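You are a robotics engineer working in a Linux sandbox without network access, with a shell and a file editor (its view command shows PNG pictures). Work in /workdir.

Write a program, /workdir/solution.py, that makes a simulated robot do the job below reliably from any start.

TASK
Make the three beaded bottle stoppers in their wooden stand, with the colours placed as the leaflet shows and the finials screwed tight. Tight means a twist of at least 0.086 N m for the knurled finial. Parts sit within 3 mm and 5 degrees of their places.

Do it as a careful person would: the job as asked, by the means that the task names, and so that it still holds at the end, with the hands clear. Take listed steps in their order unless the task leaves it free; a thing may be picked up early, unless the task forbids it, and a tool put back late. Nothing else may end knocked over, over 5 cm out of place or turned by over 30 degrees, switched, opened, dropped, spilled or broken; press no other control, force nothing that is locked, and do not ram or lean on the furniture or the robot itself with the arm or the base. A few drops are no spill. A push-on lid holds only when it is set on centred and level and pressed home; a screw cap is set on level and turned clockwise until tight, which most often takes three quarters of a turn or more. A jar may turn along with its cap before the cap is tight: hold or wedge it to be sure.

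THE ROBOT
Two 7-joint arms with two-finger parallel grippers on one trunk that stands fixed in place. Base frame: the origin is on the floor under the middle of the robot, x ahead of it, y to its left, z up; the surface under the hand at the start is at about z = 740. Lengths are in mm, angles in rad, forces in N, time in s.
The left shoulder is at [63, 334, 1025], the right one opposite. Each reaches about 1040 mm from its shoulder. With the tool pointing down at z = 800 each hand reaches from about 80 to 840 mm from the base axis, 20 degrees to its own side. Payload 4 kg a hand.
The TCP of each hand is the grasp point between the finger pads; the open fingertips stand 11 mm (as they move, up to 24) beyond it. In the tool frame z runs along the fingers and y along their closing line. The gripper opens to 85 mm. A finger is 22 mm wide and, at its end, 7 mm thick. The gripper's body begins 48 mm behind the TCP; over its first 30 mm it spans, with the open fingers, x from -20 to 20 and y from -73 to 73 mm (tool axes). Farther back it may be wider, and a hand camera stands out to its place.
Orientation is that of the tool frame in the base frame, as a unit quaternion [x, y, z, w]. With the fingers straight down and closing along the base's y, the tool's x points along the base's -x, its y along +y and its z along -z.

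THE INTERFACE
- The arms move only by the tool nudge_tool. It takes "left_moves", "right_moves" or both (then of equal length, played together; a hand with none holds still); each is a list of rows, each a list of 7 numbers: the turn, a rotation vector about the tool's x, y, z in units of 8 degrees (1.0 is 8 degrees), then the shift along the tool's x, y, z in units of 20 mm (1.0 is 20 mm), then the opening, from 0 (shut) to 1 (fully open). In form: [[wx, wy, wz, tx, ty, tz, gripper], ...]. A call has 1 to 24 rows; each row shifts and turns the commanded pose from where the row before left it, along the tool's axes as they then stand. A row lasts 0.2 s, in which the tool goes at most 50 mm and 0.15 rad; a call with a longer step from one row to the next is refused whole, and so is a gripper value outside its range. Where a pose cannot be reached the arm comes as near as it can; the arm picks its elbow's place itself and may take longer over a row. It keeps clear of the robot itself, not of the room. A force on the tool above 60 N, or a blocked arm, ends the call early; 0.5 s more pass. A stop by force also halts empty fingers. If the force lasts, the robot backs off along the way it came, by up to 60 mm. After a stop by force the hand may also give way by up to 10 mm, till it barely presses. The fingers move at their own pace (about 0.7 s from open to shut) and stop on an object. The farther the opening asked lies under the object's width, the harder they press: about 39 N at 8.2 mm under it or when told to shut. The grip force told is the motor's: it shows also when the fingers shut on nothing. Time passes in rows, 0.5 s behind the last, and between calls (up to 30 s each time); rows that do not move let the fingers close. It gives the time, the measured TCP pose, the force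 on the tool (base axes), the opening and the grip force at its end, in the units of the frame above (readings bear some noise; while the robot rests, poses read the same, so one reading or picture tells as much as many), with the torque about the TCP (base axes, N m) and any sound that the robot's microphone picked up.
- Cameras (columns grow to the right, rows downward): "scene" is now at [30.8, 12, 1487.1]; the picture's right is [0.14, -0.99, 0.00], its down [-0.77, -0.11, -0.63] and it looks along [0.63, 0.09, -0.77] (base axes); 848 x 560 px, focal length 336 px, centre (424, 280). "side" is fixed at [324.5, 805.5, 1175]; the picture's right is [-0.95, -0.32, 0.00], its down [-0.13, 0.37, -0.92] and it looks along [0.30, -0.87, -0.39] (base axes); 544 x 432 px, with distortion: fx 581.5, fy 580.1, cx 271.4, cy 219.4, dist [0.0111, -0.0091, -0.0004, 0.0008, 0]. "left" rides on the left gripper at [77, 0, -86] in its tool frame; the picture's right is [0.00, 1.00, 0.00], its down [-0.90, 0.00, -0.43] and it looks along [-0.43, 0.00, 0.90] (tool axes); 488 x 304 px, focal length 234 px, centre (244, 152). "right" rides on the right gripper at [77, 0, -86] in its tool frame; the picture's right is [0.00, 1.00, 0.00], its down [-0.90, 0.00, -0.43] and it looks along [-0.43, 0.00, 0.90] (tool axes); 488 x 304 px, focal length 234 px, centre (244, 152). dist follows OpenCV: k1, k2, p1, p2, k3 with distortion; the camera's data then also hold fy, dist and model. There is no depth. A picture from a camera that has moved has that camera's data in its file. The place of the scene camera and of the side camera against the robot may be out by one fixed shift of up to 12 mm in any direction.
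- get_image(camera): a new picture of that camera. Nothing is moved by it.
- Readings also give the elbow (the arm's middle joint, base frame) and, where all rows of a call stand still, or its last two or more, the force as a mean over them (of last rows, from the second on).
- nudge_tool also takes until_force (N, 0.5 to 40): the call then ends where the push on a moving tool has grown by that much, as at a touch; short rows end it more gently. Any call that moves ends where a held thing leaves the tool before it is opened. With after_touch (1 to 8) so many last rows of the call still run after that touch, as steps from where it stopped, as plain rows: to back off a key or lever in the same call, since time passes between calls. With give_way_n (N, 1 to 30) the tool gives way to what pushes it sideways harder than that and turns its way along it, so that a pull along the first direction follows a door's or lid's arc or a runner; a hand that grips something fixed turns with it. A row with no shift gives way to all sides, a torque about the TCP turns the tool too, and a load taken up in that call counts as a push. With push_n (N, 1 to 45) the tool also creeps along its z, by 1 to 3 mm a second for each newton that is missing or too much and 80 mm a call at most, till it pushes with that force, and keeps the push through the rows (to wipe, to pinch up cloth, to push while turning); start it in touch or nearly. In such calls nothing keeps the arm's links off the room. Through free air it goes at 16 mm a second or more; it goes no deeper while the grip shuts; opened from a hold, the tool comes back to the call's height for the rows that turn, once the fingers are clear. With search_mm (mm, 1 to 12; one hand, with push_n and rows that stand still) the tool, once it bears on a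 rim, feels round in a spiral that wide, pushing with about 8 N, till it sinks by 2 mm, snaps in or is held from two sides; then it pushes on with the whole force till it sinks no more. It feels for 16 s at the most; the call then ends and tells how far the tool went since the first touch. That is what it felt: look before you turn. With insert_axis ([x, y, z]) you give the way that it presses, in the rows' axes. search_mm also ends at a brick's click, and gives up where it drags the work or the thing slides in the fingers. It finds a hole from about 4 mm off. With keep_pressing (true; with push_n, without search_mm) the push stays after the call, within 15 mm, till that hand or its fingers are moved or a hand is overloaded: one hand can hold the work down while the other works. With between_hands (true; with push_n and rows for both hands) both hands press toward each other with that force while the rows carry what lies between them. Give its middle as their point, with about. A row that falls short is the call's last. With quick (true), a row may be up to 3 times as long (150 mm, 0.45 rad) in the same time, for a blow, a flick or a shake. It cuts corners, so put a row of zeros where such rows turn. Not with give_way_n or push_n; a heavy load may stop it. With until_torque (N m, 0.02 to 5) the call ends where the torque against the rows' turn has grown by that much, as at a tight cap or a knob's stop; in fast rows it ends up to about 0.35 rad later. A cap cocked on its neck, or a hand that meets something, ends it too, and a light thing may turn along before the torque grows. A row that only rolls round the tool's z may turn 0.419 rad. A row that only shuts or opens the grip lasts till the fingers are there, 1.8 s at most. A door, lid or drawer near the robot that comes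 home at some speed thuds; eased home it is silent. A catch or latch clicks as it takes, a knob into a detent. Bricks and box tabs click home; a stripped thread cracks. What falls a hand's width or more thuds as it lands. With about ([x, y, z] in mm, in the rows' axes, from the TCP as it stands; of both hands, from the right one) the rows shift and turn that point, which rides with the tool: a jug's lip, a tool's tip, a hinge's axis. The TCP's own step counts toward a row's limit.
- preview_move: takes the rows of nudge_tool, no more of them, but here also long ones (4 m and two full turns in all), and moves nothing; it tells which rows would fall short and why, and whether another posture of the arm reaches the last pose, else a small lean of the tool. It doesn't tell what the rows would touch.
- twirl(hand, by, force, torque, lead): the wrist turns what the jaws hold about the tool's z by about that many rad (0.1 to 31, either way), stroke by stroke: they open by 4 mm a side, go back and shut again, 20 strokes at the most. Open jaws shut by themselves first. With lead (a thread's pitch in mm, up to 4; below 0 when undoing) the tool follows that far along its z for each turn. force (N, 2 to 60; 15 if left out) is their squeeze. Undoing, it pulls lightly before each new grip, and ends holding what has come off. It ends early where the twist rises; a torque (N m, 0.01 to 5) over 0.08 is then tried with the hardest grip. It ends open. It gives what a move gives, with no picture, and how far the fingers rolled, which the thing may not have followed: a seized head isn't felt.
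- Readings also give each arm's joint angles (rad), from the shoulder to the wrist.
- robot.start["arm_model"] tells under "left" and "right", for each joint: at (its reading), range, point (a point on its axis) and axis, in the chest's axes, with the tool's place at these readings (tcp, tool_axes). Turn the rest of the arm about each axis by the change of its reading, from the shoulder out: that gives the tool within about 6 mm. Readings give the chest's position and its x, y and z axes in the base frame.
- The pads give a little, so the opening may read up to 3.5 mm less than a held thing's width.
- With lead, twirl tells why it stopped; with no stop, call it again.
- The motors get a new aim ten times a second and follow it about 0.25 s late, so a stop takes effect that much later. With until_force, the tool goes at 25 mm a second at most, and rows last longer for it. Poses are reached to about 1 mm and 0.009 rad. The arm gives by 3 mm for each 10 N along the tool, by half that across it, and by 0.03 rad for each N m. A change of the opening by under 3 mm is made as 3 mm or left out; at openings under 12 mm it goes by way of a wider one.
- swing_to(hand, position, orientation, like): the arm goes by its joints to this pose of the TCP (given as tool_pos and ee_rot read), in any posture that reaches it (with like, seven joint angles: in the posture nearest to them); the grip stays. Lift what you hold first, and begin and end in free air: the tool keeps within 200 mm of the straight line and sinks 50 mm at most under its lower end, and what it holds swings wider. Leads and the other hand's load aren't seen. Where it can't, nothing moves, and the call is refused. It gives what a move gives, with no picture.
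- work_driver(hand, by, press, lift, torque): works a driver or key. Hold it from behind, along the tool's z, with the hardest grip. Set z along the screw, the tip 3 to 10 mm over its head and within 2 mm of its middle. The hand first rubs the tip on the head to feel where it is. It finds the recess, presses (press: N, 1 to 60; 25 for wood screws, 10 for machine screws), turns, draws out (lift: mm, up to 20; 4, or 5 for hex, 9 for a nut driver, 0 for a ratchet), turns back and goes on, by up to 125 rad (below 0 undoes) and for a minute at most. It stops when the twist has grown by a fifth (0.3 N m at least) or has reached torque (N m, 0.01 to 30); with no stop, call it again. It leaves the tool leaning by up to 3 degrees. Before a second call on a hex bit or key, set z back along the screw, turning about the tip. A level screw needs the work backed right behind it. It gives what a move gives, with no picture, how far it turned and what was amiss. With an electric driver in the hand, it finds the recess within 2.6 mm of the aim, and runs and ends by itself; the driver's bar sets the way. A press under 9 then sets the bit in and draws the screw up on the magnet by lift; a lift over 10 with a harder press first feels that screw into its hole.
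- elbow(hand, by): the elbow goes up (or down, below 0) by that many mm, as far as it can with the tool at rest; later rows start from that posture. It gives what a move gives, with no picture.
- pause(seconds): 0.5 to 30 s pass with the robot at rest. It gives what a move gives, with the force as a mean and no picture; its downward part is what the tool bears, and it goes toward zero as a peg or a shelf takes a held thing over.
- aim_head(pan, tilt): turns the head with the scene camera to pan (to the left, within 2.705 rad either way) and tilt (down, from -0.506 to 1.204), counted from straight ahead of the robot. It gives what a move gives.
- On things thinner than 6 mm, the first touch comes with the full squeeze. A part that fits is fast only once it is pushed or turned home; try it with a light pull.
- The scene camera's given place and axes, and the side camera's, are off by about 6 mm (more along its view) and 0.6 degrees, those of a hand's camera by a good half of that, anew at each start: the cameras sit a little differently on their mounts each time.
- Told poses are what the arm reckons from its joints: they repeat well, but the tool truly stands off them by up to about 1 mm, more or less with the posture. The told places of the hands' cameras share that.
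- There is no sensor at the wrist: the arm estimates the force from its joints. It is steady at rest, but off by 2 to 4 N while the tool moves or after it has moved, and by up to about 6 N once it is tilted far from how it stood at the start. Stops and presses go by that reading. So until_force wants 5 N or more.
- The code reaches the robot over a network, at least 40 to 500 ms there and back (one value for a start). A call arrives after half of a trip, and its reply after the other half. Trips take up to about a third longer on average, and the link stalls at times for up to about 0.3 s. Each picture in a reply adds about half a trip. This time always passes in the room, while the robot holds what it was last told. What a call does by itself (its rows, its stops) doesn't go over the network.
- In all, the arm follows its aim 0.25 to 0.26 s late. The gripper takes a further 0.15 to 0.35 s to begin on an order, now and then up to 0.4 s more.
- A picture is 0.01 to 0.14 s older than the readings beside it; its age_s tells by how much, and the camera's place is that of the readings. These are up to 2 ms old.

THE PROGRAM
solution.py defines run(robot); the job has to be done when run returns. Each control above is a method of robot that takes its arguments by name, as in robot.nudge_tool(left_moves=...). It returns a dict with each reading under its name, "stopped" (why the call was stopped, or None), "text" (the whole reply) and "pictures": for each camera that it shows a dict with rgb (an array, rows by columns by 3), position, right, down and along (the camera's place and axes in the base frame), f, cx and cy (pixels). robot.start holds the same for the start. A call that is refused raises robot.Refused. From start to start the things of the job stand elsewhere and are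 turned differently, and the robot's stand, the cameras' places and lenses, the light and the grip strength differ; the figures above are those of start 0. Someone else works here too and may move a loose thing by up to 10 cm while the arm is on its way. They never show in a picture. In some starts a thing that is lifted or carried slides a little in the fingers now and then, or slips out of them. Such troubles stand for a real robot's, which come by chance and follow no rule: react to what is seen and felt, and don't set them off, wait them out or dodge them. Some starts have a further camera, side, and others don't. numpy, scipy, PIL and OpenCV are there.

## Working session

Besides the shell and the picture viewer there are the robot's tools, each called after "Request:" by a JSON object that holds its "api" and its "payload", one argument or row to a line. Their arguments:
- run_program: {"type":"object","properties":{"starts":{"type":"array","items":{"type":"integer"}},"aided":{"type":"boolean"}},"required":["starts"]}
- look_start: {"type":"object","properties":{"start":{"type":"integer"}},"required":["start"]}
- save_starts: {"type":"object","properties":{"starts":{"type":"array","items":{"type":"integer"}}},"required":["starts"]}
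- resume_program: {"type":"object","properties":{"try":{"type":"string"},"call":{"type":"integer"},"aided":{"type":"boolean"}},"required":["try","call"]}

Start 0 reads:
t: 0.0
left_tool_pos: [496.9, 361.3, 1061.8]
left_ee_rot: [-0.001, 1.0, 0.0, 0.002]
left_wrist_force: [0.0, 0.0, 0.0]
left_wrist_torque: [0.0, 0.0, 0.0]
left_opening: 85.2
left_grasp_force: 0.1
left_joint angles: [0.611, 0.421, 1.045, 1.463, -0.365, 1.463, -2.709]
left_elbow: [210.1, 236.0, 1407.1]
right_tool_pos: [373.1, -47.9, 1042.2]
right_ee_rot: [0.0, 1.0, 0.0, 0.0]
right_wrist_force: [0.0, 0.0, 0.0]
right_wrist_torque: [0.0, 0.0, 0.0]
right_opening: 85.2
right_grasp_force: 0.2
right_joint angles: [0.618, 0.288, -0.152, 1.534, 0.044, 1.323, 2.368]
right_elbow: [160.2, -265.9, 1429.0]
chest position: [0.1, 0.2, 1024.9]
chest axes: [[1.0, 0.0, 0.0], [0.0, 1.0, 0.0], [0.0, 0.0, 1.0]]
head pan, tilt: [0.136, 0.885]
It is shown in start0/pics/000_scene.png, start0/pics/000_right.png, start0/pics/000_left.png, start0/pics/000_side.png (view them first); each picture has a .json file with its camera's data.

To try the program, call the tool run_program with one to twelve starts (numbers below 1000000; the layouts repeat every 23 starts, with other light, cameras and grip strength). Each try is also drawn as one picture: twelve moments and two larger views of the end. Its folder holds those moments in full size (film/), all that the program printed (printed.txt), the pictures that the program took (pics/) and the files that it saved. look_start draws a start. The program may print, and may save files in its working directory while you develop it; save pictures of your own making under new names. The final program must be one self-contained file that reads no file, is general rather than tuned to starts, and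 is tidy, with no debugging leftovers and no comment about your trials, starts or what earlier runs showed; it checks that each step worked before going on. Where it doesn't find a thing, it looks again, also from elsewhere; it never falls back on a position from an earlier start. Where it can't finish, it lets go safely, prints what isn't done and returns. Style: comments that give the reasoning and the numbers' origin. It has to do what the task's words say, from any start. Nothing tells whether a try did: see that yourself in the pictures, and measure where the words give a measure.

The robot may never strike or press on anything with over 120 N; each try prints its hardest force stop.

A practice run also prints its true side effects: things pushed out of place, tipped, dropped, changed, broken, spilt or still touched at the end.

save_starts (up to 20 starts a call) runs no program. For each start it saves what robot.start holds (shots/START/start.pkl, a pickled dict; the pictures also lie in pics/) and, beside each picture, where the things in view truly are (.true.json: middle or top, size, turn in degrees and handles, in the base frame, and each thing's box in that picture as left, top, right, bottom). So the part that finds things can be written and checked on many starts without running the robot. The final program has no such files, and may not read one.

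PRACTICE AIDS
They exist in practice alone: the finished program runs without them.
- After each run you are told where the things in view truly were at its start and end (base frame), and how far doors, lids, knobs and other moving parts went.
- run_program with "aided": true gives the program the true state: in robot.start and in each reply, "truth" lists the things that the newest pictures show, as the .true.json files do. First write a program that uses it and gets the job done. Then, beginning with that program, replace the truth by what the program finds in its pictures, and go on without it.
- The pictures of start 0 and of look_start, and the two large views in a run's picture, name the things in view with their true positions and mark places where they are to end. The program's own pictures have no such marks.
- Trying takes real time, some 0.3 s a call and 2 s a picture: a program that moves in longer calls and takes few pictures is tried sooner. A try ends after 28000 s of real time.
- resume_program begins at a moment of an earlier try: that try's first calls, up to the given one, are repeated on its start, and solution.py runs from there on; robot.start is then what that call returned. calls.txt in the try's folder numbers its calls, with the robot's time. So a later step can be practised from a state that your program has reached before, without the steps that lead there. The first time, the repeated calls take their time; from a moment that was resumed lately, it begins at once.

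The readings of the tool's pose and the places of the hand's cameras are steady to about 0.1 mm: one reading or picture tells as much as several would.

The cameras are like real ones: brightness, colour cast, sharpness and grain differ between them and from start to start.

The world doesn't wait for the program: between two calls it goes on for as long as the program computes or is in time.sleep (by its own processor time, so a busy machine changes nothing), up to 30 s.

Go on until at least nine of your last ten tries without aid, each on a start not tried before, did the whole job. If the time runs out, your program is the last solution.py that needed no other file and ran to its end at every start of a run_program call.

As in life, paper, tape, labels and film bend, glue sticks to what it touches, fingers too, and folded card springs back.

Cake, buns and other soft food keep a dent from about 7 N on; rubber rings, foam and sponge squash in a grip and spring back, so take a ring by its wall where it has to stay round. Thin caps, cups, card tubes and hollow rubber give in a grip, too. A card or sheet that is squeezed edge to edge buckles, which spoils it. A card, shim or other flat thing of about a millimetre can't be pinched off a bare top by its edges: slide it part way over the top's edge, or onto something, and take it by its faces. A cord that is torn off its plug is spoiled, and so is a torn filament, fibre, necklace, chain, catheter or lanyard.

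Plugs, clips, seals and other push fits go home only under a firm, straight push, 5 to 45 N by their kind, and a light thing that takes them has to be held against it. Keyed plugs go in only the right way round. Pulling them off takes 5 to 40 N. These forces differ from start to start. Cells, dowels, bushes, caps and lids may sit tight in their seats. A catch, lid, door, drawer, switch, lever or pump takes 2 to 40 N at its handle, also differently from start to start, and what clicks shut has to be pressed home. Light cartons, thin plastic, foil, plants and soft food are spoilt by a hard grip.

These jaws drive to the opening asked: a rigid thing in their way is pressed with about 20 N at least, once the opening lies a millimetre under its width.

```bash
cd /workdir; ls -laR . | head -60; cat start0/pics/*.json | head -100; nproc; python3 -c "import cv2, scipy, numpy; print(cv2.__version__, scipy.__version__, numpy.__version__)"
```

```text
.:
total 16
drwxr-xr-x  4 agent agent 4096 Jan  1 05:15 .
drwxr-xr-x 22 root  root  4096 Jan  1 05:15 ..
drwxr-xr-x  2 agent agent 4096 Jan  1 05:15 pics
drwxr-xr-x  3 agent agent 4096 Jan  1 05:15 start0

./pics:
total 8
drwxr-xr-x 2 agent agent 4096 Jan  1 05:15 .
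drwxr-xr-x 4 agent agent 4096 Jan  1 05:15 ..

./start0:
total 12
drwxr-xr-x 3 agent agent 4096 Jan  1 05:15 .
drwxr-xr-x 4 agent agent 4096 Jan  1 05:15 ..
drwxr-xr-x 2 agent agent 4096 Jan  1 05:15 pics

./start0/pics:
total 1464
drwxr-xr-x 2 agent agent   4096 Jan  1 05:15 .
drwxr-xr-x 3 agent agent   4096 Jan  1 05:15 ..
-rw-r--r-- 1 agent agent    190 Jan  1  1970 000_left.json
-rw-r--r-- 1 agent agent 181096 Jan  1  1970 000_left.png
-rw-r--r-- 1 agent agent    191 Jan  1  1970 000_right.json
-rw-r--r-- 1 agent agent 202663 Jan  1  1970 000_right.png
-rw-r--r-- 1 agent agent    192 Jan  1  1970 000_scene.json
-rw-r--r-- 1 agent agent 741155 Jan  1  1970 000_scene.png
-rw-r--r-- 1 agent agent    276 Jan  1  1970 000_side.json
-rw-r--r-- 1 agent agent 340100 Jan  1  1970 000_side.png
{"position": [419.7, 362.2, 1147.0], "right": [-0.003, 1.0, 0.0002], "down": [0.901, 0.0027, 0.4337], "along": [0.4337, 0.0014, -0.901], "f": 234.5, "cx": 244.0, "cy": 152.0, "age_s": 0.043}{"position": [296.2, -48.6, 1129.0], "right": [-0.0018, 1.0, -0.0], "down": [0.9025, 0.0015, 0.4308], "along": [0.4308, 0.0008, -0.9025], "f": 234.5, "cx": 244.0, "cy": 152.0, "age_s": 0.035}{"position": [30.8, 12.0, 1487.1], "right": [0.1365, -0.9906, 0.0], "down": [-0.767, -0.1057, -0.6329], "along": [0.627, 0.0864, -0.7742], "f": 335.9, "cx": 424.0, "cy": 280.0, "age_s": 0.045}{"position": [324.5, 805.5, 1175.0], "right": [-0.9459, -0.3244, 0.0], "down": [-0.1268, 0.3696, -0.9205], "along": [0.2986, -0.8707, -0.3907], "f": 581.5, "cx": 271.4, "cy": 219.4, "fy": 580.1, "dist": [0.0111, -0.0091, -0.0004, 0.0008, 0], "model": "radial", "age_s": 0.035}2
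4.12.0 1.16.1 2.3.5
```

View /workdir/start0/pics/000_scene.png

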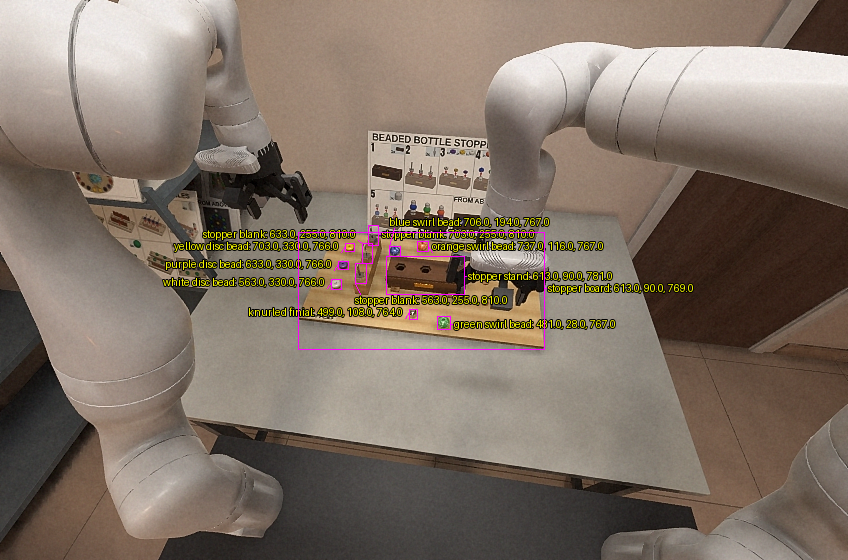

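View /workdir/start0/pics/000_right.png

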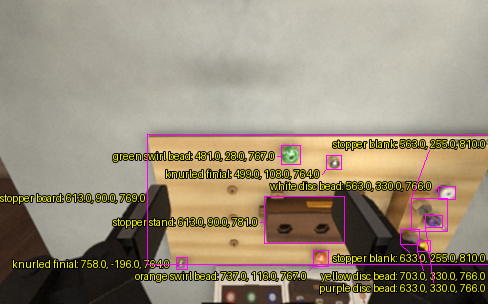

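View /workdir/start0/pics/000_left.png

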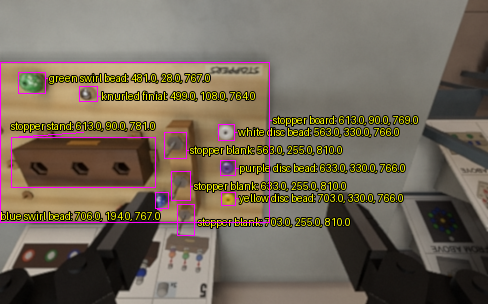

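View /workdir/start0/pics/000_side.png

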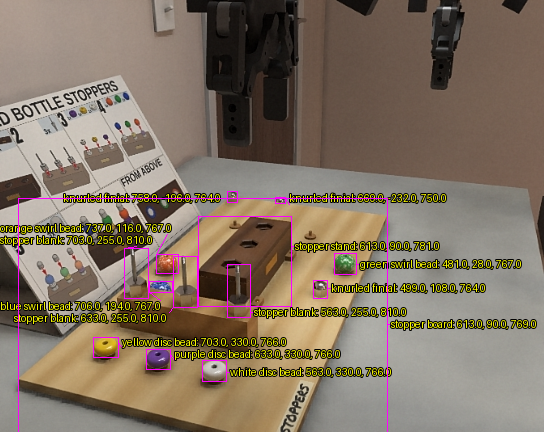

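Request:
{"api": "save_starts", "payload": {
  "starts": [0,1,2,3,4,5,6,7,8,9,10,11]
}}

```text
shots/0: start.pkl, pics/000_scene.true.json, pics/000_right.true.json, pics/000_left.true.json, pics/000_side.true.json
shots/1: start.pkl, pics/000_scene.true.json, pics/000_right.true.json, pics/000_left.true.json, pics/000_side.true.json
shots/2: start.pkl, pics/000_scene.true.json, pics/000_right.true.json, pics/000_left.true.json, pics/000_side.true.json
shots/3: start.pkl, pics/000_scene.true.json, pics/000_right.true.json, pics/000_left.true.json, pics/000_side.true.json
shots/4: start.pkl, pics/000_scene.true.json, pics/000_right.true.json, pics/000_left.true.json, pics/000_side.true.json
shots/5: start.pkl, pics/000_scene.true.json, pics/000_right.true.json, pics/000_left.true.json, pics/000_side.true.json
shots/6: start.pkl, pics/000_scene.true.json, pics/000_right.true.json, pics/000_left.true.json, pics/000_side.true.json
shots/7: start.pkl, pics/000_scene.true.json, pics/000_right.true.json, pics/000_left.true.json, pics/000_side.true.json
shots/8: start.pkl, pics/000_scene.true.json, pics/000_right.true.json, pics/000_left.true.json, pics/000_side.true.json
shots/9: start.pkl, pics/000_scene.true.json, pics/000_right.true.json, pics/000_left.true.json, pics/000_side.true.json
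shots/10: start.pkl, pics/000_scene.true.json, pics/000_right.true.json, pics/000_left.true.json, pics/000_side.true.json
shots/11: start.pkl, pics/000_scene.true.json, pics/000_right.true.json, pics/000_left.true.json, pics/000_side.true.json
```

```bash
cd /workdir; ls -R shots/0 shots/1; cat shots/0/pics/000_scene.true.json; echo; python3 -c "
import pickle
s=pickle.load(open('shots/0/start.pkl','rb'))
for k,v in s.items():
    if k=='pictures':
        for c,p in v.items(): print(c,{a:(b.shape if a=='rgb' else b) for a,b in p.items()})
    else: print(k,':',v)
"
```

```text
shots/0:
pics
start.pkl

shots/0/pics:
000_left.json
000_left.png
000_left.true.json
000_right.json
000_right.png
000_right.true.json
000_scene.json
000_scene.png
000_scene.true.json
000_side.json
000_side.png
000_side.true.json

shots/1:
pics
start.pkl

shots/1/pics:
000_left.json
000_left.png
000_left.true.json
000_right.json
000_right.png
000_right.true.json
000_scene.json
000_scene.png
000_scene.true.json
000_side.json
000_side.png
000_side.true.json
{"time_s": 0.0, "things": [{"name": "stopper blank", "centre": [703.0, 255.0, 810.0], "size": [28.0, 24.0, 104.0], "yaw": -90.0, "tilt": 0, "foot_top_z": [758.0, 862.0], "box": [368, 225, 378, 245]}, {"name": "white disc bead", "centre": [563.0, 330.0, 766.0], "size": [27.0, 27.0, 12.0], "yaw": -90.0, "tilt": 0, "foot_top_z": [760.0, 772.0], "box": [331, 279, 341, 289]}, {"name": "blue swirl bead", "centre": [706.0, 194.0, 767.0], "size": [33.0, 33.0, 26.0], "yaw": -49.0, "tilt": 0, "foot_top_z": [754.0, 780.0], "box": [389, 246, 400, 256]}, {"name": "stopper blank", "centre": [633.0, 255.0, 810.0], "size": [28.0, 24.0, 104.0], "yaw": -90.0, "tilt": 0, "foot_top_z": [758.0, 862.0], "box": [362, 243, 372, 263]}, {"name": "yellow disc bead", "centre":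 [703.0, 330.0, 766.0], "size": [27.0, 27.0, 12.0], "yaw": -90.0, "tilt": 0, "foot_top_z": [760.0, 772.0], "box": [345, 243, 354, 251]}, {"name": "green swirl bead", "centre": [481.0, 28.0, 767.0], "size": [33.0, 33.0, 26.0], "yaw": -125.0, "tilt": 0, "foot_top_z": [754.0, 780.0], "box": [437, 316, 450, 329]}, {"name": "stopper blank", "centre": [563.0, 255.0, 810.0], "size": [28.0, 24.0, 104.0], "yaw": -90.0, "tilt": 0, "foot_top_z": [758.0, 862.0], "box": [355, 263, 366, 283]}, {"name": "purple disc bead", "centre": [633.0, 330.0, 766.0], "size": [27.0, 27.0, 12.0], "yaw": -90.0, "tilt": 0, "foot_top_z": [760.0, 772.0], "box": [338, 261, 348, 269]}, {"name": "orange swirl bead", "centre": [737.0, 116.0, 767.0], "size": [33.0, 33.0, 26.0], "yaw": -24.0, "tilt": 0, "foot_top_z": [754.0, 780.0], "box": [417, 241, 428, 251]}, {"name": "knurled finial", "centre": [669.0, -232.0, 750.0], "size": [21.0, 21.0, 20.0], "yaw": 9.0, "tilt": 0, "foot_top_z": [740.0, 760.0]}, {"name": "knurled finial", "centre": [758.0, -196.0, 764.0], "size": [21.0, 21.0, 20.0], "yaw": 0.0, "tilt": 0, "foot_top_z": [754.0, 774.0]}, {"name": "knurled finial", "centre": [499.0, 108.0, 764.0], "size": [21.0, 21.0, 20.0], "yaw": -170.0, "tilt": 0, "foot_top_z": [754.0, 774.0], "box": [409, 309, 417, 319]}, {"name": "stopper stand", "centre": [613.0, 90.0, 781.0], "size": [200.0, 70.0, 54.0], "yaw": -90.0, "tilt": 0, "foot_top_z": [754.0, 808.0], "box": [386, 256, 464, 294]}, {"name": "stopper board", "centre": [613.0, 90.0, 769.0], "size": [620.0, 320.0, 58.0], "yaw": -90.0, "tilt": 0, "foot_top_z": [740.0, 798.0], "box": [298, 232, 544, 349]}]}
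stopped : None
text : t: 0.0
left_tool_pos: [496.9, 361.3, 1061.8]
left_ee_rot: [-0.001, 1.0, 0.0, 0.002]
left_wrist_force: [0.0, 0.0, 0.0]
left_wrist_torque: [0.0, 0.0, 0.0]
left_opening: 85.2
left_grasp_force: 0.1
left_joint angles: [0.611, 0.421, 1.045, 1.463, -0.365, 1.463, -2.709]
left_elbow: [210.1, 236.0, 1407.1]
right_tool_pos: [373.1, -47.9, 1042.2]
right_ee_rot: [0.0, 1.0, 0.0, 0.0]
right_wrist_force: [0.0, 0.0, 0.0]
right_wrist_torque: [0.0, 0.0, 0.0]
right_opening: 85.2
right_grasp_force: 0.2
right_joint angles: [0.618, 0.288, -0.152, 1.534, 0.044, 1.323, 2.368]
right_elbow: [160.2, -265.9, 1429.0]
chest position: [0.1, 0.2, 1024.9]
chest axes: [[1.0, 0.0, 0.0], [0.0, 1.0, 0.0], [0.0, 0.0, 1.0]]
head pan, tilt: [0.136, 0.885]
t : 0.0
left_tool_pos : [496.9, 361.3, 1061.8]
left_ee_rot : [-0.001, 1.0, 0.0, 0.002]
left_wrist_force : [0.0, 0.0, 0.0]
left_wrist_torque : [0.0, 0.0, 0.0]
left_opening : 85.2
left_grasp_force : 0.1
left_joint angles : [0.611, 0.421, 1.045, 1.463, -0.365, 1.463, -2.709]
left_elbow : [210.1, 236.0, 1407.1]
right_tool_pos : [373.1, -47.9, 1042.2]
right_ee_rot : [0.0, 1.0, 0.0, 0.0]
right_wrist_force : [0.0, 0.0, 0.0]
right_wrist_torque : [0.0, 0.0, 0.0]
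right_opening : 85.2
right_grasp_force : 0.2
right_joint angles : [0.618, 0.288, -0.152, 1.534, 0.044, 1.323, 2.368]
right_elbow : [160.2, -265.9, 1429.0]
chest position : [0.1, 0.2, 1024.9]
chest axes : [[1.0, 0.0, 0.0], [0.0, 1.0, 0.0], [0.0, 0.0, 1.0]]
head pan, tilt : [0.136, 0.885]
scene {'position': array([  30.8,   12. , 1487.1]), 'right': array([ 0.1365, -0.9906,  0.    ]), 'down': array([-0.767 , -0.1057, -0.6329]), 'along': array([ 0.627 ,  0.0864, -0.7742]), 'f': 335.9, 'cx': 424.0, 'cy': 280.0, 'age_s': 0.045, 'rgb': (560, 848, 3)}
right {'position': array([ 296.2,  -48.6, 1129. ]), 'right': array([-0.0018,  1.    , -0.    ]), 'down': array([0.9025, 0.0015, 0.4308]), 'along': array([ 4.308e-01,  8.000e-04, -9.025e-01]), 'f': 234.5, 'cx': 244.0, 'cy': 152.0, 'age_s': 0.035, 'rgb': (304, 488, 3)}
left {'position': array([ 419.7,  362.2, 1147. ]), 'right': array([-3.e-03,  1.e+00,  2.e-04]), 'down': array([0.901 , 0.0027, 0.4337]), 'along': array([ 0.4337,  0.0014, -0.901 ]), 'f': 234.5, 'cx': 244.0, 'cy': 152.0, 'age_s': 0.043, 'rgb': (304, 488, 3)}
side {'position': array([ 324.5,  805.5, 1175. ]), 'right': array([-0.9459, -0.3244,  0.    ]), 'down': array([-0.1268,  0.3696, -0.9205]), 'along': array([ 0.2986, -0.8707, -0.3907]), 'f': 581.5, 'cx': 271.4, 'cy': 219.4, 'fy': 580.1, 'dist': array([ 0.0111, -0.0091, -0.0004,  0.0008,  0.    ]), 'model': 'radial', 'age_s': 0.035, 'rgb': (432, 544, 3)}
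arm_model : {'left': {'at': [0.61087, 0.4208, 1.04528, 1.46328, -0.36425, 1.46206, -2.70945], 'range': [[-3.05433, 3.05433], [-2.19911, 2.19911], [-3.05433, 3.05433], [0.03491, 2.53073], [-3.05433, 3.05433], [-2.04204, 2.04204], [-3.05433, 3.05433]], 'point': [[60.0, 330.0, -128.4], [63.1, 334.4, 0.0], [137.1, 290.3, 192.0], [209.8, 235.5, 381.8], [400.2, 317.2, 357.5], [495.8, 361.3, 346.3], [496.4, 361.2, 178.8]], 'axis': [[0.0, 0.0, -1.0], [0.5736, 0.8191, 0.0], [0.3347, -0.2344, 0.9127], [-0.359, 0.8638, 0.3534], [0.9021, 0.4183, -0.1058], [-0.4207, 0.9072, -0.0009], [0.0029, 0.0004, -1.0]], 'slides': [False, False, False, False, False, False, False], 'tcp': [496.8, 361.3, 36.8], 'tool_axes': [[-1.0, -0.002, -0.0029], [-0.002, 1.0, 0.0004], [0.0029, 0.0004, -1.0]]}, 'right': {'at': [0.6182, 0.2878, -0.15115, 1.53432, 0.04398, 1.32279, 2.36841], 'range': [[-3.05433, 3.05433], [-2.19911, 2.19911], [-3.05433, 3.05433], [0.03491, 2.53073], [-3.05433, 3.05433], [-2.04204, 2.04204], [-3.05433, 3.05433]], 'point': [[60.0, -330.0, -128.4], [63.1, -334.4, 0.0], [115.5, -305.0, 201.7], [159.7, -265.8, 403.7], [299.8, -119.9, 352.9], [373.1, -48.0, 326.9], [373.0, -47.8, 159.4]], 'axis': [[0.0, 0.0, 1.0], [-0.5796, 0.8149, 0.0], [-0.2313, -0.1645, -0.9589], [-0.6907, 0.7219, 0.0427], [-0.6932, -0.6777, 0.2454], [-0.6991, 0.7151, 0.0001], [0.0, -0.0001, 1.0]], 'slides': [False, False, False, False, False, False, False], 'tcp': [373.0, -47.8, 17.4], 'tool_axes': [[-1.0, -0.0009, 0.0], [-0.0009, 1.0, 0.0001], [0.0, 0.0001, -1.0]]}}
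```

```bash
cd /workdir; mkdir -p v; cat > tru.py <<'E'
import json,glob,sys
def things(s):
    d={}
    for f in sorted(glob.glob(f'shots/{s}/pics/*.true.json')):
        for t in json.load(open(f))['things']:
            d[(t['name'],tuple(t.get('centre',t.get('top',[0]))))]=t
    return list(d.values())
if __name__=='__main__':
  for s in sys.argv[1:]:
    print('---',s)
    for t in sorted(things(s),key=lambda t:t['name']):
        print(t['name'],t.get('centre'),t['size'],t['yaw'],t['tilt'],t['foot_top_z'],{k:v for k,v in t.items() if k not in('name','centre','size','yaw','tilt','foot_top_z','box')})
E
python3 tru.py 1 2 3 4 5 6 7 8 9 10 11
python3 -c "
from PIL import Image
import glob
W=Image.new('RGB',(848*2,560*3))
for k in range(2):
  for i in range(6):
    W.paste(Image.open(f'shots/{k*6+i}/pics/000_scene.png'),(848*(i%2),560*(i//2)))
  W.save(f'v/sc{k}.png')
"
```

```text
--- 1
blue swirl bead [753.0, -127.0, 767.0] [33.0, 33.0, 26.0] 82.0 0 [754.0, 780.0] {}
green swirl bead [572.0, -49.0, 767.0] [33.0, 33.0, 26.0] 127.0 0 [754.0, 780.0] {}
knurled finial [649.0, -422.0, 751.0] [21.0, 21.0, 20.0] 9.0 90 [738.0, 763.0] {}
knurled finial [740.0, -345.0, 764.0] [21.0, 21.0, 20.0] 172.0 0 [754.0, 774.0] {}
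knurled finial [546.0, -154.0, 764.0] [21.0, 21.0, 20.0] -121.0 0 [754.0, 774.0] {}
orange swirl bead [777.0, -13.0, 767.0] [33.0, 33.0, 26.0] -154.0 0 [754.0, 780.0] {}
purple disc bead [683.0, 180.0, 766.0] [27.0, 27.0, 12.0] -90.0 0 [760.0, 772.0] {}
stopper blank [753.0, 105.0, 810.0] [28.0, 24.0, 104.0] -90.0 0 [758.0, 862.0] {}
stopper blank [683.0, 105.0, 810.0] [28.0, 24.0, 104.0] -90.0 0 [758.0, 862.0] {}
stopper blank [613.0, 105.0, 810.0] [28.0, 24.0, 104.0] -90.0 0 [758.0, 862.0] {}
stopper board [663.0, -60.0, 769.0] [620.0, 320.0, 58.0] -90.0 0 [740.0, 798.0] {}
stopper stand [663.0, -60.0, 781.0] [200.0, 70.0, 54.0] -90.0 0 [754.0, 808.0] {}
white disc bead [613.0, 180.0, 766.0] [27.0, 27.0, 12.0] -90.0 0 [760.0, 772.0] {}
yellow disc bead [753.0, 180.0, 766.0] [27.0, 27.0, 12.0] -90.0 0 [760.0, 772.0] {}
--- 2
blue swirl bead [793.0, -62.0, 767.0] [33.0, 33.0, 26.0] -49.0 0 [754.0, 780.0] {}
green swirl bead [612.0, -419.0, 753.0] [33.0, 33.0, 26.0] 156.0 180 [740.0, 766.0] {}
knurled finial [635.0, -259.0, 764.0] [21.0, 21.0, 20.0] -86.0 0 [754.0, 774.0] {}
knurled finial [760.0, -422.0, 750.0] [21.0, 21.0, 20.0] 0.0 90 [736.0, 765.0] {}
knurled finial [548.0, -85.0, 764.0] [21.0, 21.0, 20.0] 66.0 0 [754.0, 774.0] {}
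orange swirl bead [742.0, -151.0, 767.0] [33.0, 33.0, 26.0] -131.0 0 [754.0, 780.0] {}
purple disc bead [683.0, 180.0, 766.0] [27.0, 27.0, 12.0] -90.0 0 [760.0, 772.0] {}
stopper blank [753.0, 105.0, 810.0] [28.0, 24.0, 104.0] -90.0 0 [758.0, 862.0] {}
stopper blank [683.0, 105.0, 810.0] [28.0, 24.0, 104.0] -90.0 0 [758.0, 862.0] {}
stopper blank [613.0, 105.0, 810.0] [28.0, 24.0, 104.0] -90.0 0 [758.0, 862.0] {}
stopper board [663.0, -60.0, 769.0] [620.0, 320.0, 58.0] -90.0 0 [740.0, 798.0] {}
stopper stand [663.0, -60.0, 781.0] [200.0, 70.0, 54.0] -90.0 0 [754.0, 808.0] {}
white disc bead [613.0, 180.0, 766.0] [27.0, 27.0, 12.0] -90.0 0 [760.0, 772.0] {}
yellow disc bead [753.0, 180.0, 766.0] [27.0, 27.0, 12.0] -90.0 0 [760.0, 772.0] {}
--- 3
blue swirl bead [743.0, 192.0, 767.0] [33.0, 33.0, 26.0] 81.0 0 [754.0, 780.0] {}
green swirl bead [519.0, -161.0, 767.0] [33.0, 33.0, 26.0] 98.0 0 [754.0, 780.0] {}
knurled finial [824.0, -185.0, 750.0] [21.0, 21.0, 20.0] -90.0 90 [736.0, 765.0] {}
knurled finial [723.0, -152.0, 764.0] [21.0, 21.0, 20.0] 93.0 0 [754.0, 774.0] {}
knurled finial [492.0, -61.0, 764.0] [21.0, 21.0, 20.0] -79.0 0 [754.0, 774.0] {}
orange swirl bead [751.0, -96.0, 767.0] [33.0, 33.0, 26.0] 18.0 0 [754.0, 780.0] {}
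purple disc bead [633.0, 330.0, 766.0] [27.0, 27.0, 12.0] -90.0 0 [760.0, 772.0] {}
stopper blank [703.0, 255.0, 810.0] [28.0, 24.0, 104.0] -90.0 0 [758.0, 862.0] {}
stopper blank [633.0, 255.0, 810.0] [28.0, 24.0, 104.0] -90.0 0 [758.0, 862.0] {}
stopper blank [563.0, 255.0, 810.0] [28.0, 24.0, 104.0] -90.0 0 [758.0, 862.0] {}
stopper board [613.0, 90.0, 769.0] [620.0, 320.0, 58.0] -90.0 0 [740.0, 798.0] {}
stopper stand [613.0, 90.0, 781.0] [200.0, 70.0, 54.0] -90.0 0 [754.0, 808.0] {}
white disc bead [563.0, 330.0, 766.0] [27.0, 27.0, 12.0] -90.0 0 [760.0, 772.0] {}
yellow disc bead [703.0, 330.0, 766.0] [27.0, 27.0, 12.0] -90.0 0 [760.0, 772.0] {}
--- 4
blue swirl bead [738.0, 142.0, 767.0] [33.0, 33.0, 26.0] 69.0 0 [754.0, 780.0] {}
green swirl bead [540.0, -130.0, 767.0] [33.0, 33.0, 26.0] 81.0 0 [754.0, 780.0] {}
knurled finial [867.0, -241.0, 751.0] [21.0, 21.0, 20.0] -74.0 90 [736.0, 765.0] {}
knurled finial [655.0, -207.0, 764.0] [21.0, 21.0, 20.0] 29.0 0 [754.0, 774.0] {}
knurled finial [547.0, -233.0, 764.0] [21.0, 21.0, 20.0] 138.0 0 [754.0, 774.0] {}
orange swirl bead [658.0, -157.0, 767.0] [33.0, 33.0, 26.0] 101.0 0 [754.0, 780.0] {}
purple disc bead [683.0, 280.0, 766.0] [27.0, 27.0, 12.0] -90.0 0 [760.0, 772.0] {}
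stopper blank [753.0, 205.0, 810.0] [28.0, 24.0, 104.0] -90.0 0 [758.0, 862.0] {}
stopper blank [683.0, 205.0, 810.0] [28.0, 24.0, 104.0] -90.0 0 [758.0, 862.0] {}
stopper blank [613.0, 205.0, 810.0] [28.0, 24.0, 104.0] -90.0 0 [758.0, 862.0] {}
stopper board [663.0, 40.0, 769.0] [620.0, 320.0, 58.0] -90.0 0 [740.0, 798.0] {}
stopper stand [663.0, 40.0, 781.0] [200.0, 70.0, 54.0] -90.0 0 [754.0, 808.0] {}
white disc bead [613.0, 280.0, 766.0] [27.0, 27.0, 12.0] -90.0 0 [760.0, 772.0] {}
yellow disc bead [753.0, 280.0, 766.0] [27.0, 27.0, 12.0] -90.0 0 [760.0, 772.0] {}
--- 5
blue swirl bead [688.0, 146.0, 767.0] [33.0, 33.0, 26.0] -161.0 0 [754.0, 780.0] {}
green swirl bead [488.0, -244.0, 767.0] [33.0, 33.0, 26.0] -90.0 0 [754.0, 780.0] {}
knurled finial [680.0, -189.0, 764.0] [21.0, 21.0, 20.0] 15.0 0 [754.0, 774.0] {}
knurled finial [753.0, -218.0, 764.0] [21.0, 21.0, 20.0] -121.0 0 [754.0, 774.0] {}
knurled finial [540.0, 31.0, 764.0] [21.0, 21.0, 20.0] 71.0 0 [754.0, 774.0] {}
orange swirl bead [741.0, 117.0, 767.0] [33.0, 33.0, 26.0] -97.0 0 [754.0, 780.0] {}
purple disc bead [633.0, 280.0, 766.0] [27.0, 27.0, 12.0] -90.0 0 [760.0, 772.0] {}
stopper blank [703.0, 205.0, 810.0] [28.0, 24.0, 104.0] -90.0 0 [758.0, 862.0] {}
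stopper blank [633.0, 205.0, 810.0] [28.0, 24.0, 104.0] -90.0 0 [758.0, 862.0] {}
stopper blank [563.0, 205.0, 810.0] [28.0, 24.0, 104.0] -90.0 0 [758.0, 862.0] {}
stopper board [613.0, 40.0, 769.0] [620.0, 320.0, 58.0] -90.0 0 [740.0, 798.0] {}
stopper stand [613.0, 40.0, 781.0] [200.0, 70.0, 54.0] -90.0 0 [754.0, 808.0] {}
white disc bead [563.0, 280.0, 766.0] [27.0, 27.0, 12.0] -90.0 0 [760.0, 772.0] {}
yellow disc bead [703.0, 280.0, 766.0] [27.0, 27.0, 12.0] -90.0 0 [760.0, 772.0] {}
--- 6
blue swirl bead [742.0, -80.0, 767.0] [33.0, 33.0, 26.0] 162.0 0 [754.0, 780.0] {}
green swirl bead [544.0, -132.0, 767.0] [33.0, 33.0, 26.0] -136.0 0 [754.0, 780.0] {}
knurled finial [641.0, -102.0, 764.0] [21.0, 21.0, 20.0] -164.0 0 [754.0, 774.0] {}
knurled finial [612.0, -151.0, 764.0] [21.0, 21.0, 20.0] 103.0 0 [754.0, 774.0] {}
knurled finial [504.0, 126.0, 764.0] [21.0, 21.0, 20.0] -123.0 0 [754.0, 774.0] {}
orange swirl bead [646.0, -2.0, 767.0] [33.0, 33.0, 26.0] 10.0 0 [754.0, 780.0] {}
purple disc bead [633.0, 380.0, 766.0] [27.0, 27.0, 12.0] -90.0 0 [760.0, 772.0] {}
stopper blank [703.0, 305.0, 810.0] [28.0, 24.0, 104.0] -90.0 0 [758.0, 862.0] {}
stopper blank [633.0, 305.0, 810.0] [28.0, 24.0, 104.0] -90.0 0 [758.0, 862.0] {}
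stopper blank [563.0, 305.0, 810.0] [28.0, 24.0, 104.0] -90.0 0 [758.0, 862.0] {}
stopper board [613.0, 140.0, 769.0] [620.0, 320.0, 58.0] -90.0 0 [740.0, 798.0] {}
stopper stand [613.0, 140.0, 781.0] [200.0, 70.0, 54.0] -90.0 0 [754.0, 808.0] {}
white disc bead [563.0, 380.0, 766.0] [27.0, 27.0, 12.0] -90.0 0 [760.0, 772.0] {}
yellow disc bead [703.0, 380.0, 766.0] [27.0, 27.0, 12.0] -90.0 0 [760.0, 772.0] {}
--- 7
blue swirl bead [752.0, -18.0, 767.0] [33.0, 33.0, 26.0] -18.0 0 [754.0, 780.0] {}
green swirl bead [529.0, -189.0, 767.0] [33.0, 33.0, 26.0] -85.0 0 [754.0, 780.0] {}
knurled finial [822.0, -217.0, 750.0] [21.0, 21.0, 20.0] -91.0 90 [738.0, 763.0] {}
knurled finial [591.0, -194.0, 764.0] [21.0, 21.0, 20.0] 159.0 0 [754.0, 774.0] {}
knurled finial [543.0, 163.0, 764.0] [21.0, 21.0, 20.0] -162.0 0 [754.0, 774.0] {}
orange swirl bead [688.0, 98.0, 767.0] [33.0, 33.0, 26.0] 71.0 0 [754.0, 780.0] {}
purple disc bead [633.0, 330.0, 766.0] [27.0, 27.0, 12.0] -90.0 0 [760.0, 772.0] {}
stopper blank [703.0, 255.0, 810.0] [28.0, 24.0, 104.0] -90.0 0 [758.0, 862.0] {}
stopper blank [633.0, 255.0, 810.0] [28.0, 24.0, 104.0] -90.0 0 [758.0, 862.0] {}
stopper blank [563.0, 255.0, 810.0] [28.0, 24.0, 104.0] -90.0 0 [758.0, 862.0] {}
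stopper board [613.0, 90.0, 769.0] [620.0, 320.0, 58.0] -90.0 0 [740.0, 798.0] {}
stopper stand [613.0, 90.0, 781.0] [200.0, 70.0, 54.0] -90.0 0 [754.0, 808.0] {}
white disc bead [563.0, 330.0, 766.0] [27.0, 27.0, 12.0] -90.0 0 [760.0, 772.0] {}
yellow disc bead [703.0, 330.0, 766.0] [27.0, 27.0, 12.0] -90.0 0 [760.0, 772.0] {}
--- 8
blue swirl bead [703.0, -55.0, 767.0] [33.0, 33.0, 26.0] 77.0 0 [754.0, 780.0] {}
green swirl bead [567.0, -236.0, 753.0] [33.0, 33.0, 26.0] 169.0 4 [739.0, 768.0] {}
knurled finial [656.0, -266.0, 750.0] [21.0, 21.0, 20.0] 0.0 90 [738.0, 763.0] {}
knurled finial [772.0, -232.0, 750.0] [21.0, 21.0, 20.0] 43.0 0 [740.0, 760.0] {}
knurled finial [519.0, -19.0, 764.0] [21.0, 21.0, 20.0] -178.0 0 [754.0, 774.0] {}
orange swirl bead [744.0, -113.0, 767.0] [33.0, 33.0, 26.0] -23.0 0 [754.0, 780.0] {}
purple disc bead [683.0, 330.0, 766.0] [27.0, 27.0, 12.0] -90.0 0 [760.0, 772.0] {}
stopper blank [753.0, 255.0, 810.0] [28.0, 24.0, 104.0] -90.0 0 [758.0, 862.0] {}
stopper blank [683.0, 255.0, 810.0] [28.0, 24.0, 104.0] -90.0 0 [758.0, 862.0] {}
stopper blank [613.0, 255.0, 810.0] [28.0, 24.0, 104.0] -90.0 0 [758.0, 862.0] {}
stopper stand [663.0, 90.0, 781.0] [200.0, 70.0, 54.0] -90.0 0 [754.0, 808.0] {}
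white disc bead [613.0, 330.0, 766.0] [27.0, 27.0, 12.0] -90.0 0 [760.0, 772.0] {}
yellow disc bead [753.0, 330.0, 766.0] [27.0, 27.0, 12.0] -90.0 0 [760.0, 772.0] {}
--- 9
blue swirl bead [747.0, -33.0, 767.0] [33.0, 33.0, 26.0] 150.0 0 [754.0, 780.0] {}
green swirl bead [515.0, -218.0, 767.0] [33.0, 33.0, 26.0] -172.0 0 [754.0, 780.0] {}
knurled finial [649.0, -338.0, 764.0] [21.0, 21.0, 20.0] 42.0 0 [754.0, 774.0] {}
knurled finial [747.0, -330.0, 764.0] [21.0, 21.0, 20.0] 23.0 0 [754.0, 774.0] {}
knurled finial [495.0, -118.0, 764.0] [21.0, 21.0, 20.0] -106.0 0 [754.0, 774.0] {}
orange swirl bead [746.0, -187.0, 767.0] [33.0, 33.0, 26.0] -91.0 0 [754.0, 780.0] {}
purple disc bead [633.0, 180.0, 766.0] [27.0, 27.0, 12.0] -90.0 0 [760.0, 772.0] {}
stopper blank [703.0, 105.0, 810.0] [28.0, 24.0, 104.0] -90.0 0 [758.0, 862.0] {}
stopper blank [633.0, 105.0, 810.0] [28.0, 24.0, 104.0] -90.0 0 [758.0, 862.0] {}
stopper blank [563.0, 105.0, 810.0] [28.0, 24.0, 104.0] -90.0 0 [758.0, 862.0] {}
stopper board [613.0, -60.0, 769.0] [620.0, 320.0, 58.0] -90.0 0 [740.0, 798.0] {}
stopper stand [613.0, -60.0, 781.0] [200.0, 70.0, 54.0] -90.0 0 [754.0, 808.0] {}
white disc bead [563.0, 180.0, 766.0] [27.0, 27.0, 12.0] -90.0 0 [760.0, 772.0] {}
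yellow disc bead [703.0, 180.0, 766.0] [27.0, 27.0, 12.0] -90.0 0 [760.0, 772.0] {}
--- 10
blue swirl bead [738.0, -109.0, 767.0] [33.0, 33.0, 26.0] -13.0 0 [754.0, 780.0] {}
green swirl bead [567.0, -17.0, 767.0] [33.0, 33.0, 26.0] -86.0 0 [754.0, 780.0] {}
knurled finial [783.0, -240.0, 764.0] [21.0, 21.0, 20.0] -37.0 0 [754.0, 774.0] {}
knurled finial [756.0, -358.0, 750.0] [21.0, 21.0, 20.0] -145.0 180 [740.0, 760.0] {}
knurled finial [561.0, -206.0, 764.0] [21.0, 21.0, 20.0] 112.0 0 [754.0, 774.0] {}
orange swirl bead [775.0, 105.0, 767.0] [33.0, 33.0, 26.0] 84.0 0 [754.0, 780.0] {}
purple disc bead [683.0, 230.0, 766.0] [27.0, 27.0, 12.0] -90.0 0 [760.0, 772.0] {}
stopper blank [753.0, 155.0, 810.0] [28.0, 24.0, 104.0] -90.0 0 [758.0, 862.0] {}
stopper blank [683.0, 155.0, 810.0] [28.0, 24.0, 104.0] -90.0 0 [758.0, 862.0] {}
stopper blank [613.0, 155.0, 810.0] [28.0, 24.0, 104.0] -90.0 0 [758.0, 862.0] {}
stopper board [663.0, -10.0, 769.0] [620.0, 320.0, 58.0] -90.0 0 [740.0, 798.0] {}
stopper stand [663.0, -10.0, 781.0] [200.0, 70.0, 54.0] -90.0 0 [754.0, 808.0] {}
white disc bead [613.0, 230.0, 766.0] [27.0, 27.0, 12.0] -90.0 0 [760.0, 772.0] {}
yellow disc bead [753.0, 230.0, 766.0] [27.0, 27.0, 12.0] -90.0 0 [760.0, 772.0] {}
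--- 11
blue swirl bead [740.0, -23.0, 767.0] [33.0, 33.0, 26.0] -24.0 0 [754.0, 780.0] {}
green swirl bead [525.0, 141.0, 767.0] [33.0, 33.0, 26.0] 127.0 0 [754.0, 780.0] {}
knurled finial [732.0, -134.0, 764.0] [21.0, 21.0, 20.0] -108.0 0 [754.0, 774.0] {}
knurled finial [628.0, -211.0, 764.0] [21.0, 21.0, 20.0] 28.0 0 [754.0, 774.0] {}
knurled finial [482.0, -201.0, 764.0] [21.0, 21.0, 20.0] -82.0 0 [754.0, 774.0] {}
orange swirl bead [703.0, 158.0, 767.0] [33.0, 33.0, 26.0] -20.0 0 [754.0, 780.0] {}
purple disc bead [633.0, 330.0, 766.0] [27.0, 27.0, 12.0] -90.0 0 [760.0, 772.0] {}
stopper blank [703.0, 255.0, 810.0] [28.0, 24.0, 104.0] -90.0 0 [758.0, 862.0] {}
stopper blank [633.0, 255.0, 810.0] [28.0, 24.0, 104.0] -90.0 0 [758.0, 862.0] {}
stopper blank [563.0, 255.0, 810.0] [28.0, 24.0, 104.0] -90.0 0 [758.0, 862.0] {}
stopper board [613.0, 90.0, 769.0] [620.0, 320.0, 58.0] -90.0 0 [740.0, 798.0] {}
stopper stand [613.0, 90.0, 781.0] [200.0, 70.0, 54.0] -90.0 0 [754.0, 808.0] {}
white disc bead [563.0, 330.0, 766.0] [27.0, 27.0, 12.0] -90.0 0 [760.0, 772.0] {}
yellow disc bead [703.0, 330.0, 766.0] [27.0, 27.0, 12.0] -90.0 0 [760.0, 772.0] {}
```

View /workdir/v/sc0.png

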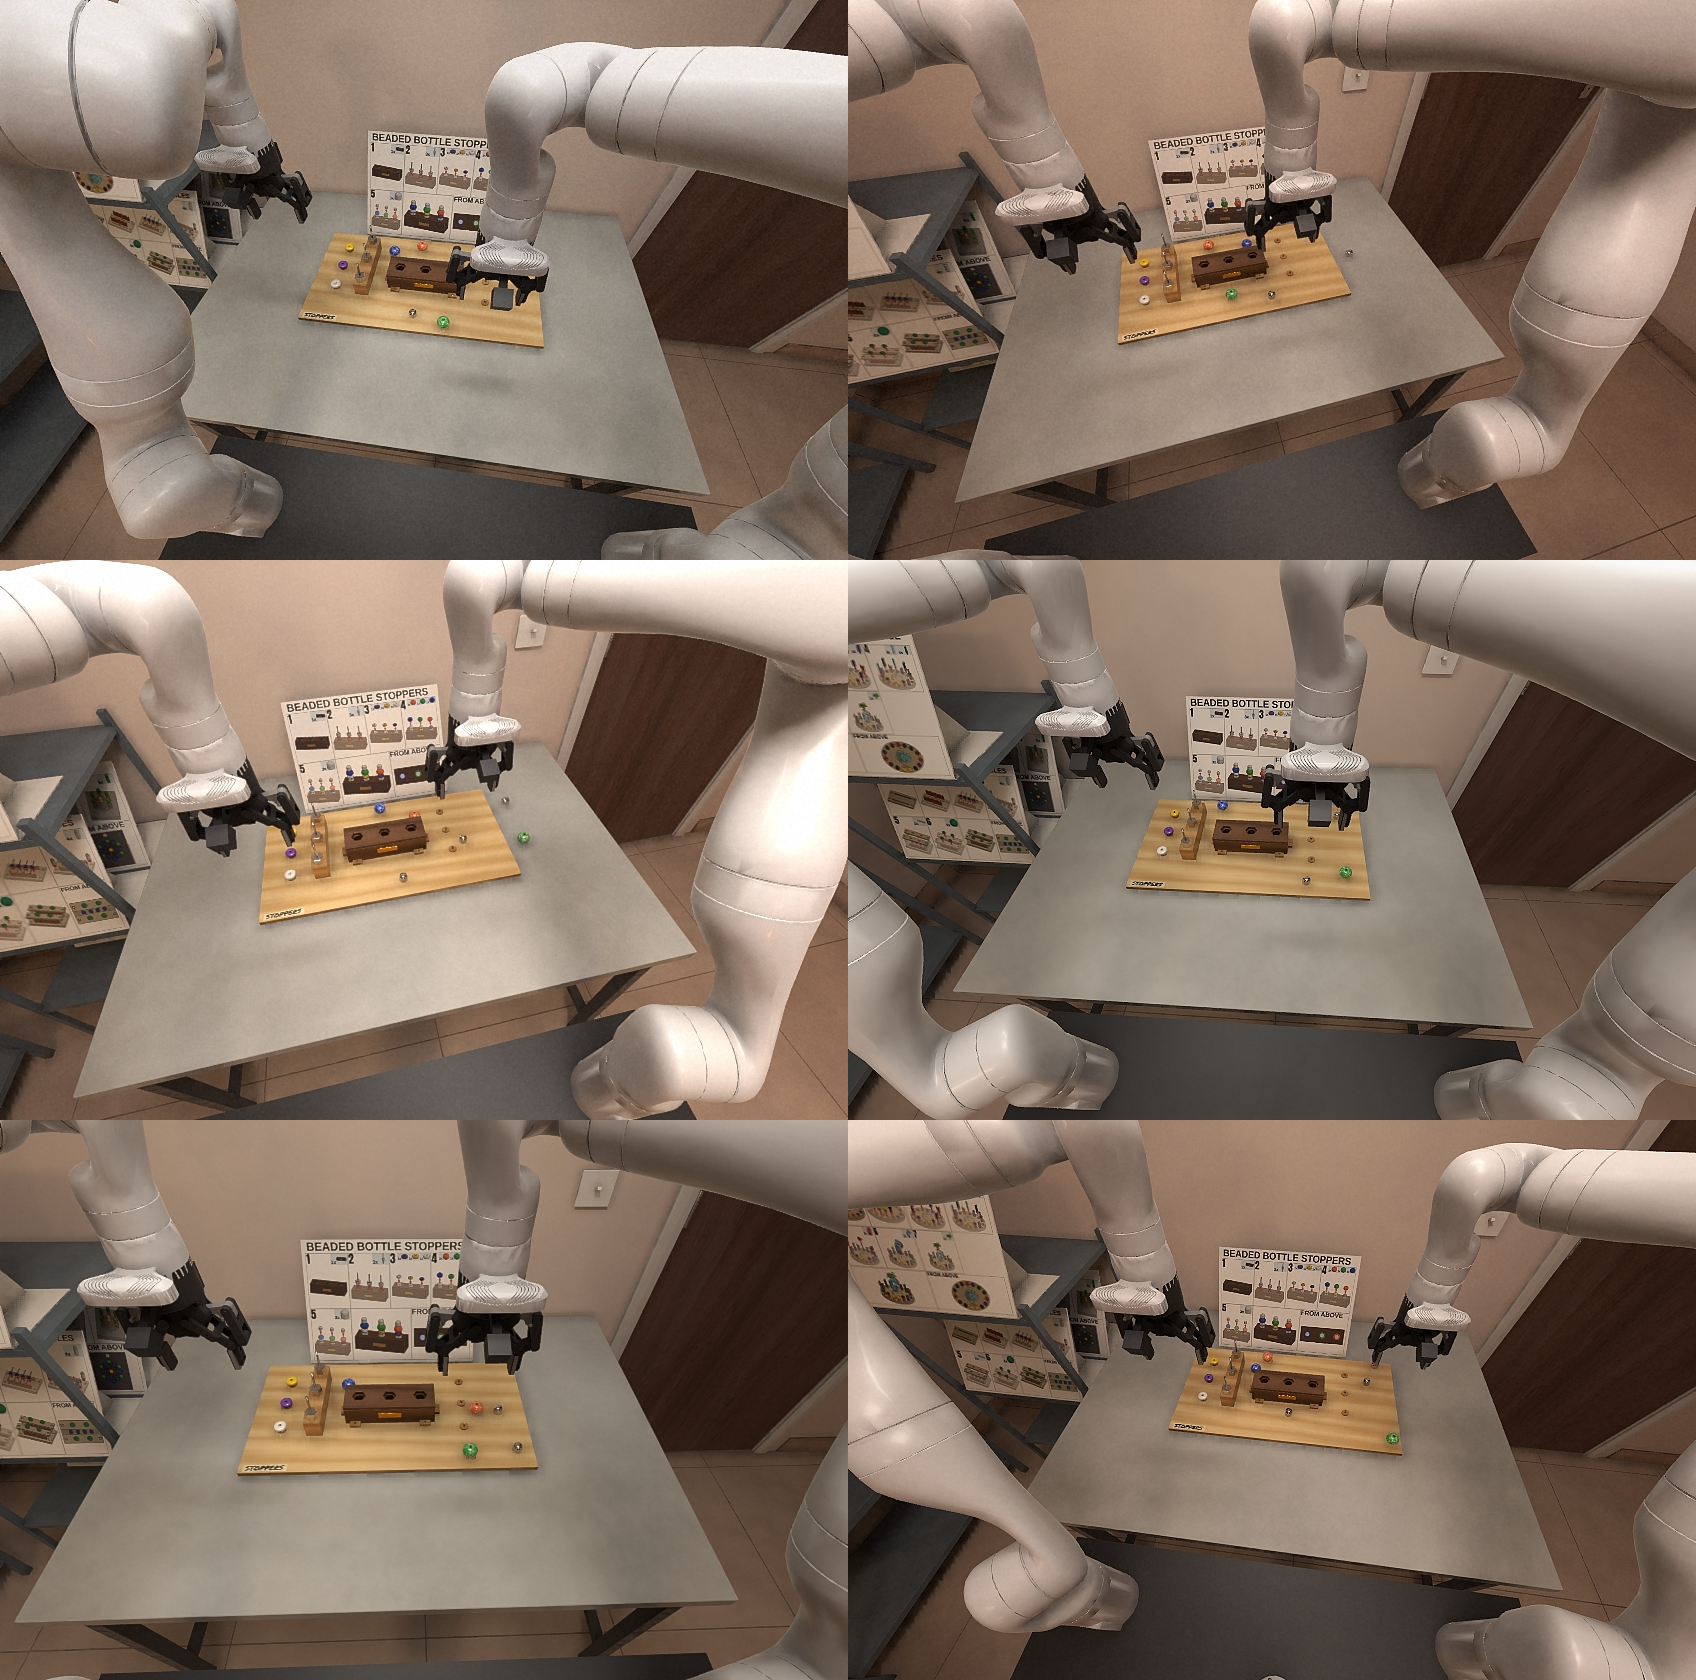

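Request:
{"api": "save_starts", "payload": {
  "starts": [12,13,14,15,16,17,18,19,20,21,22,23,24,25,26,27,28,29,30,31]
}}

```text
shots/12: start.pkl, pics/000_scene.true.json, pics/000_right.true.json, pics/000_left.true.json, pics/000_side.true.json
shots/13: start.pkl, pics/000_scene.true.json, pics/000_right.true.json, pics/000_left.true.json, pics/000_side.true.json
shots/14: start.pkl, pics/000_scene.true.json, pics/000_right.true.json, pics/000_left.true.json, pics/000_side.true.json
shots/15: start.pkl, pics/000_scene.true.json, pics/000_right.true.json, pics/000_left.true.json, pics/000_side.true.json
shots/16: start.pkl, pics/000_scene.true.json, pics/000_right.true.json, pics/000_left.true.json, pics/000_side.true.json
shots/17: start.pkl, pics/000_scene.true.json, pics/000_right.true.json, pics/000_left.true.json, pics/000_side.true.json
shots/18: start.pkl, pics/000_scene.true.json, pics/000_right.true.json, pics/000_left.true.json, pics/000_side.true.json
shots/19: start.pkl, pics/000_scene.true.json, pics/000_right.true.json, pics/000_left.true.json, pics/000_side.true.json
shots/20: start.pkl, pics/000_scene.true.json, pics/000_right.true.json, pics/000_left.true.json, pics/000_side.true.json
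shots/21: start.pkl, pics/000_scene.true.json, pics/000_right.true.json, pics/000_left.true.json, pics/000_side.true.json
shots/22: start.pkl, pics/000_scene.true.json, pics/000_right.true.json, pics/000_left.true.json, pics/000_side.true.json
shots/23: start.pkl, pics/000_scene.true.json, pics/000_right.true.json, pics/000_left.true.json, pics/000_side.true.json
shots/24: start.pkl, pics/000_scene.true.json, pics/000_right.true.json, pics/000_left.true.json, pics/000_side.true.json
shots/25: start.pkl, pics/000_scene.true.json, pics/000_right.true.json, pics/000_left.true.json, pics/000_side.true.json
shots/26: start.pkl, pics/000_scene.true.json, pics/000_right.true.json, pics/000_left.true.json, pics/000_side.true.json
shots/27: start.pkl, pics/000_scene.true.json, pics/000_right.true.json, pics/000_left.true.json, pics/000_side.true.json
shots/28: start.pkl, pics/000_scene.true.json, pics/000_right.true.json, pics/000_left.true.json, pics/000_side.true.json
shots/29: start.pkl, pics/000_scene.true.json, pics/000_right.true.json, pics/000_left.true.json, pics/000_side.true.json
shots/30: start.pkl, pics/000_scene.true.json, pics/000_right.true.json, pics/000_left.true.json, pics/000_side.true.json
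shots/31: start.pkl, pics/000_scene.true.json, pics/000_right.true.json, pics/000_left.true.json, pics/000_side.true.json
```

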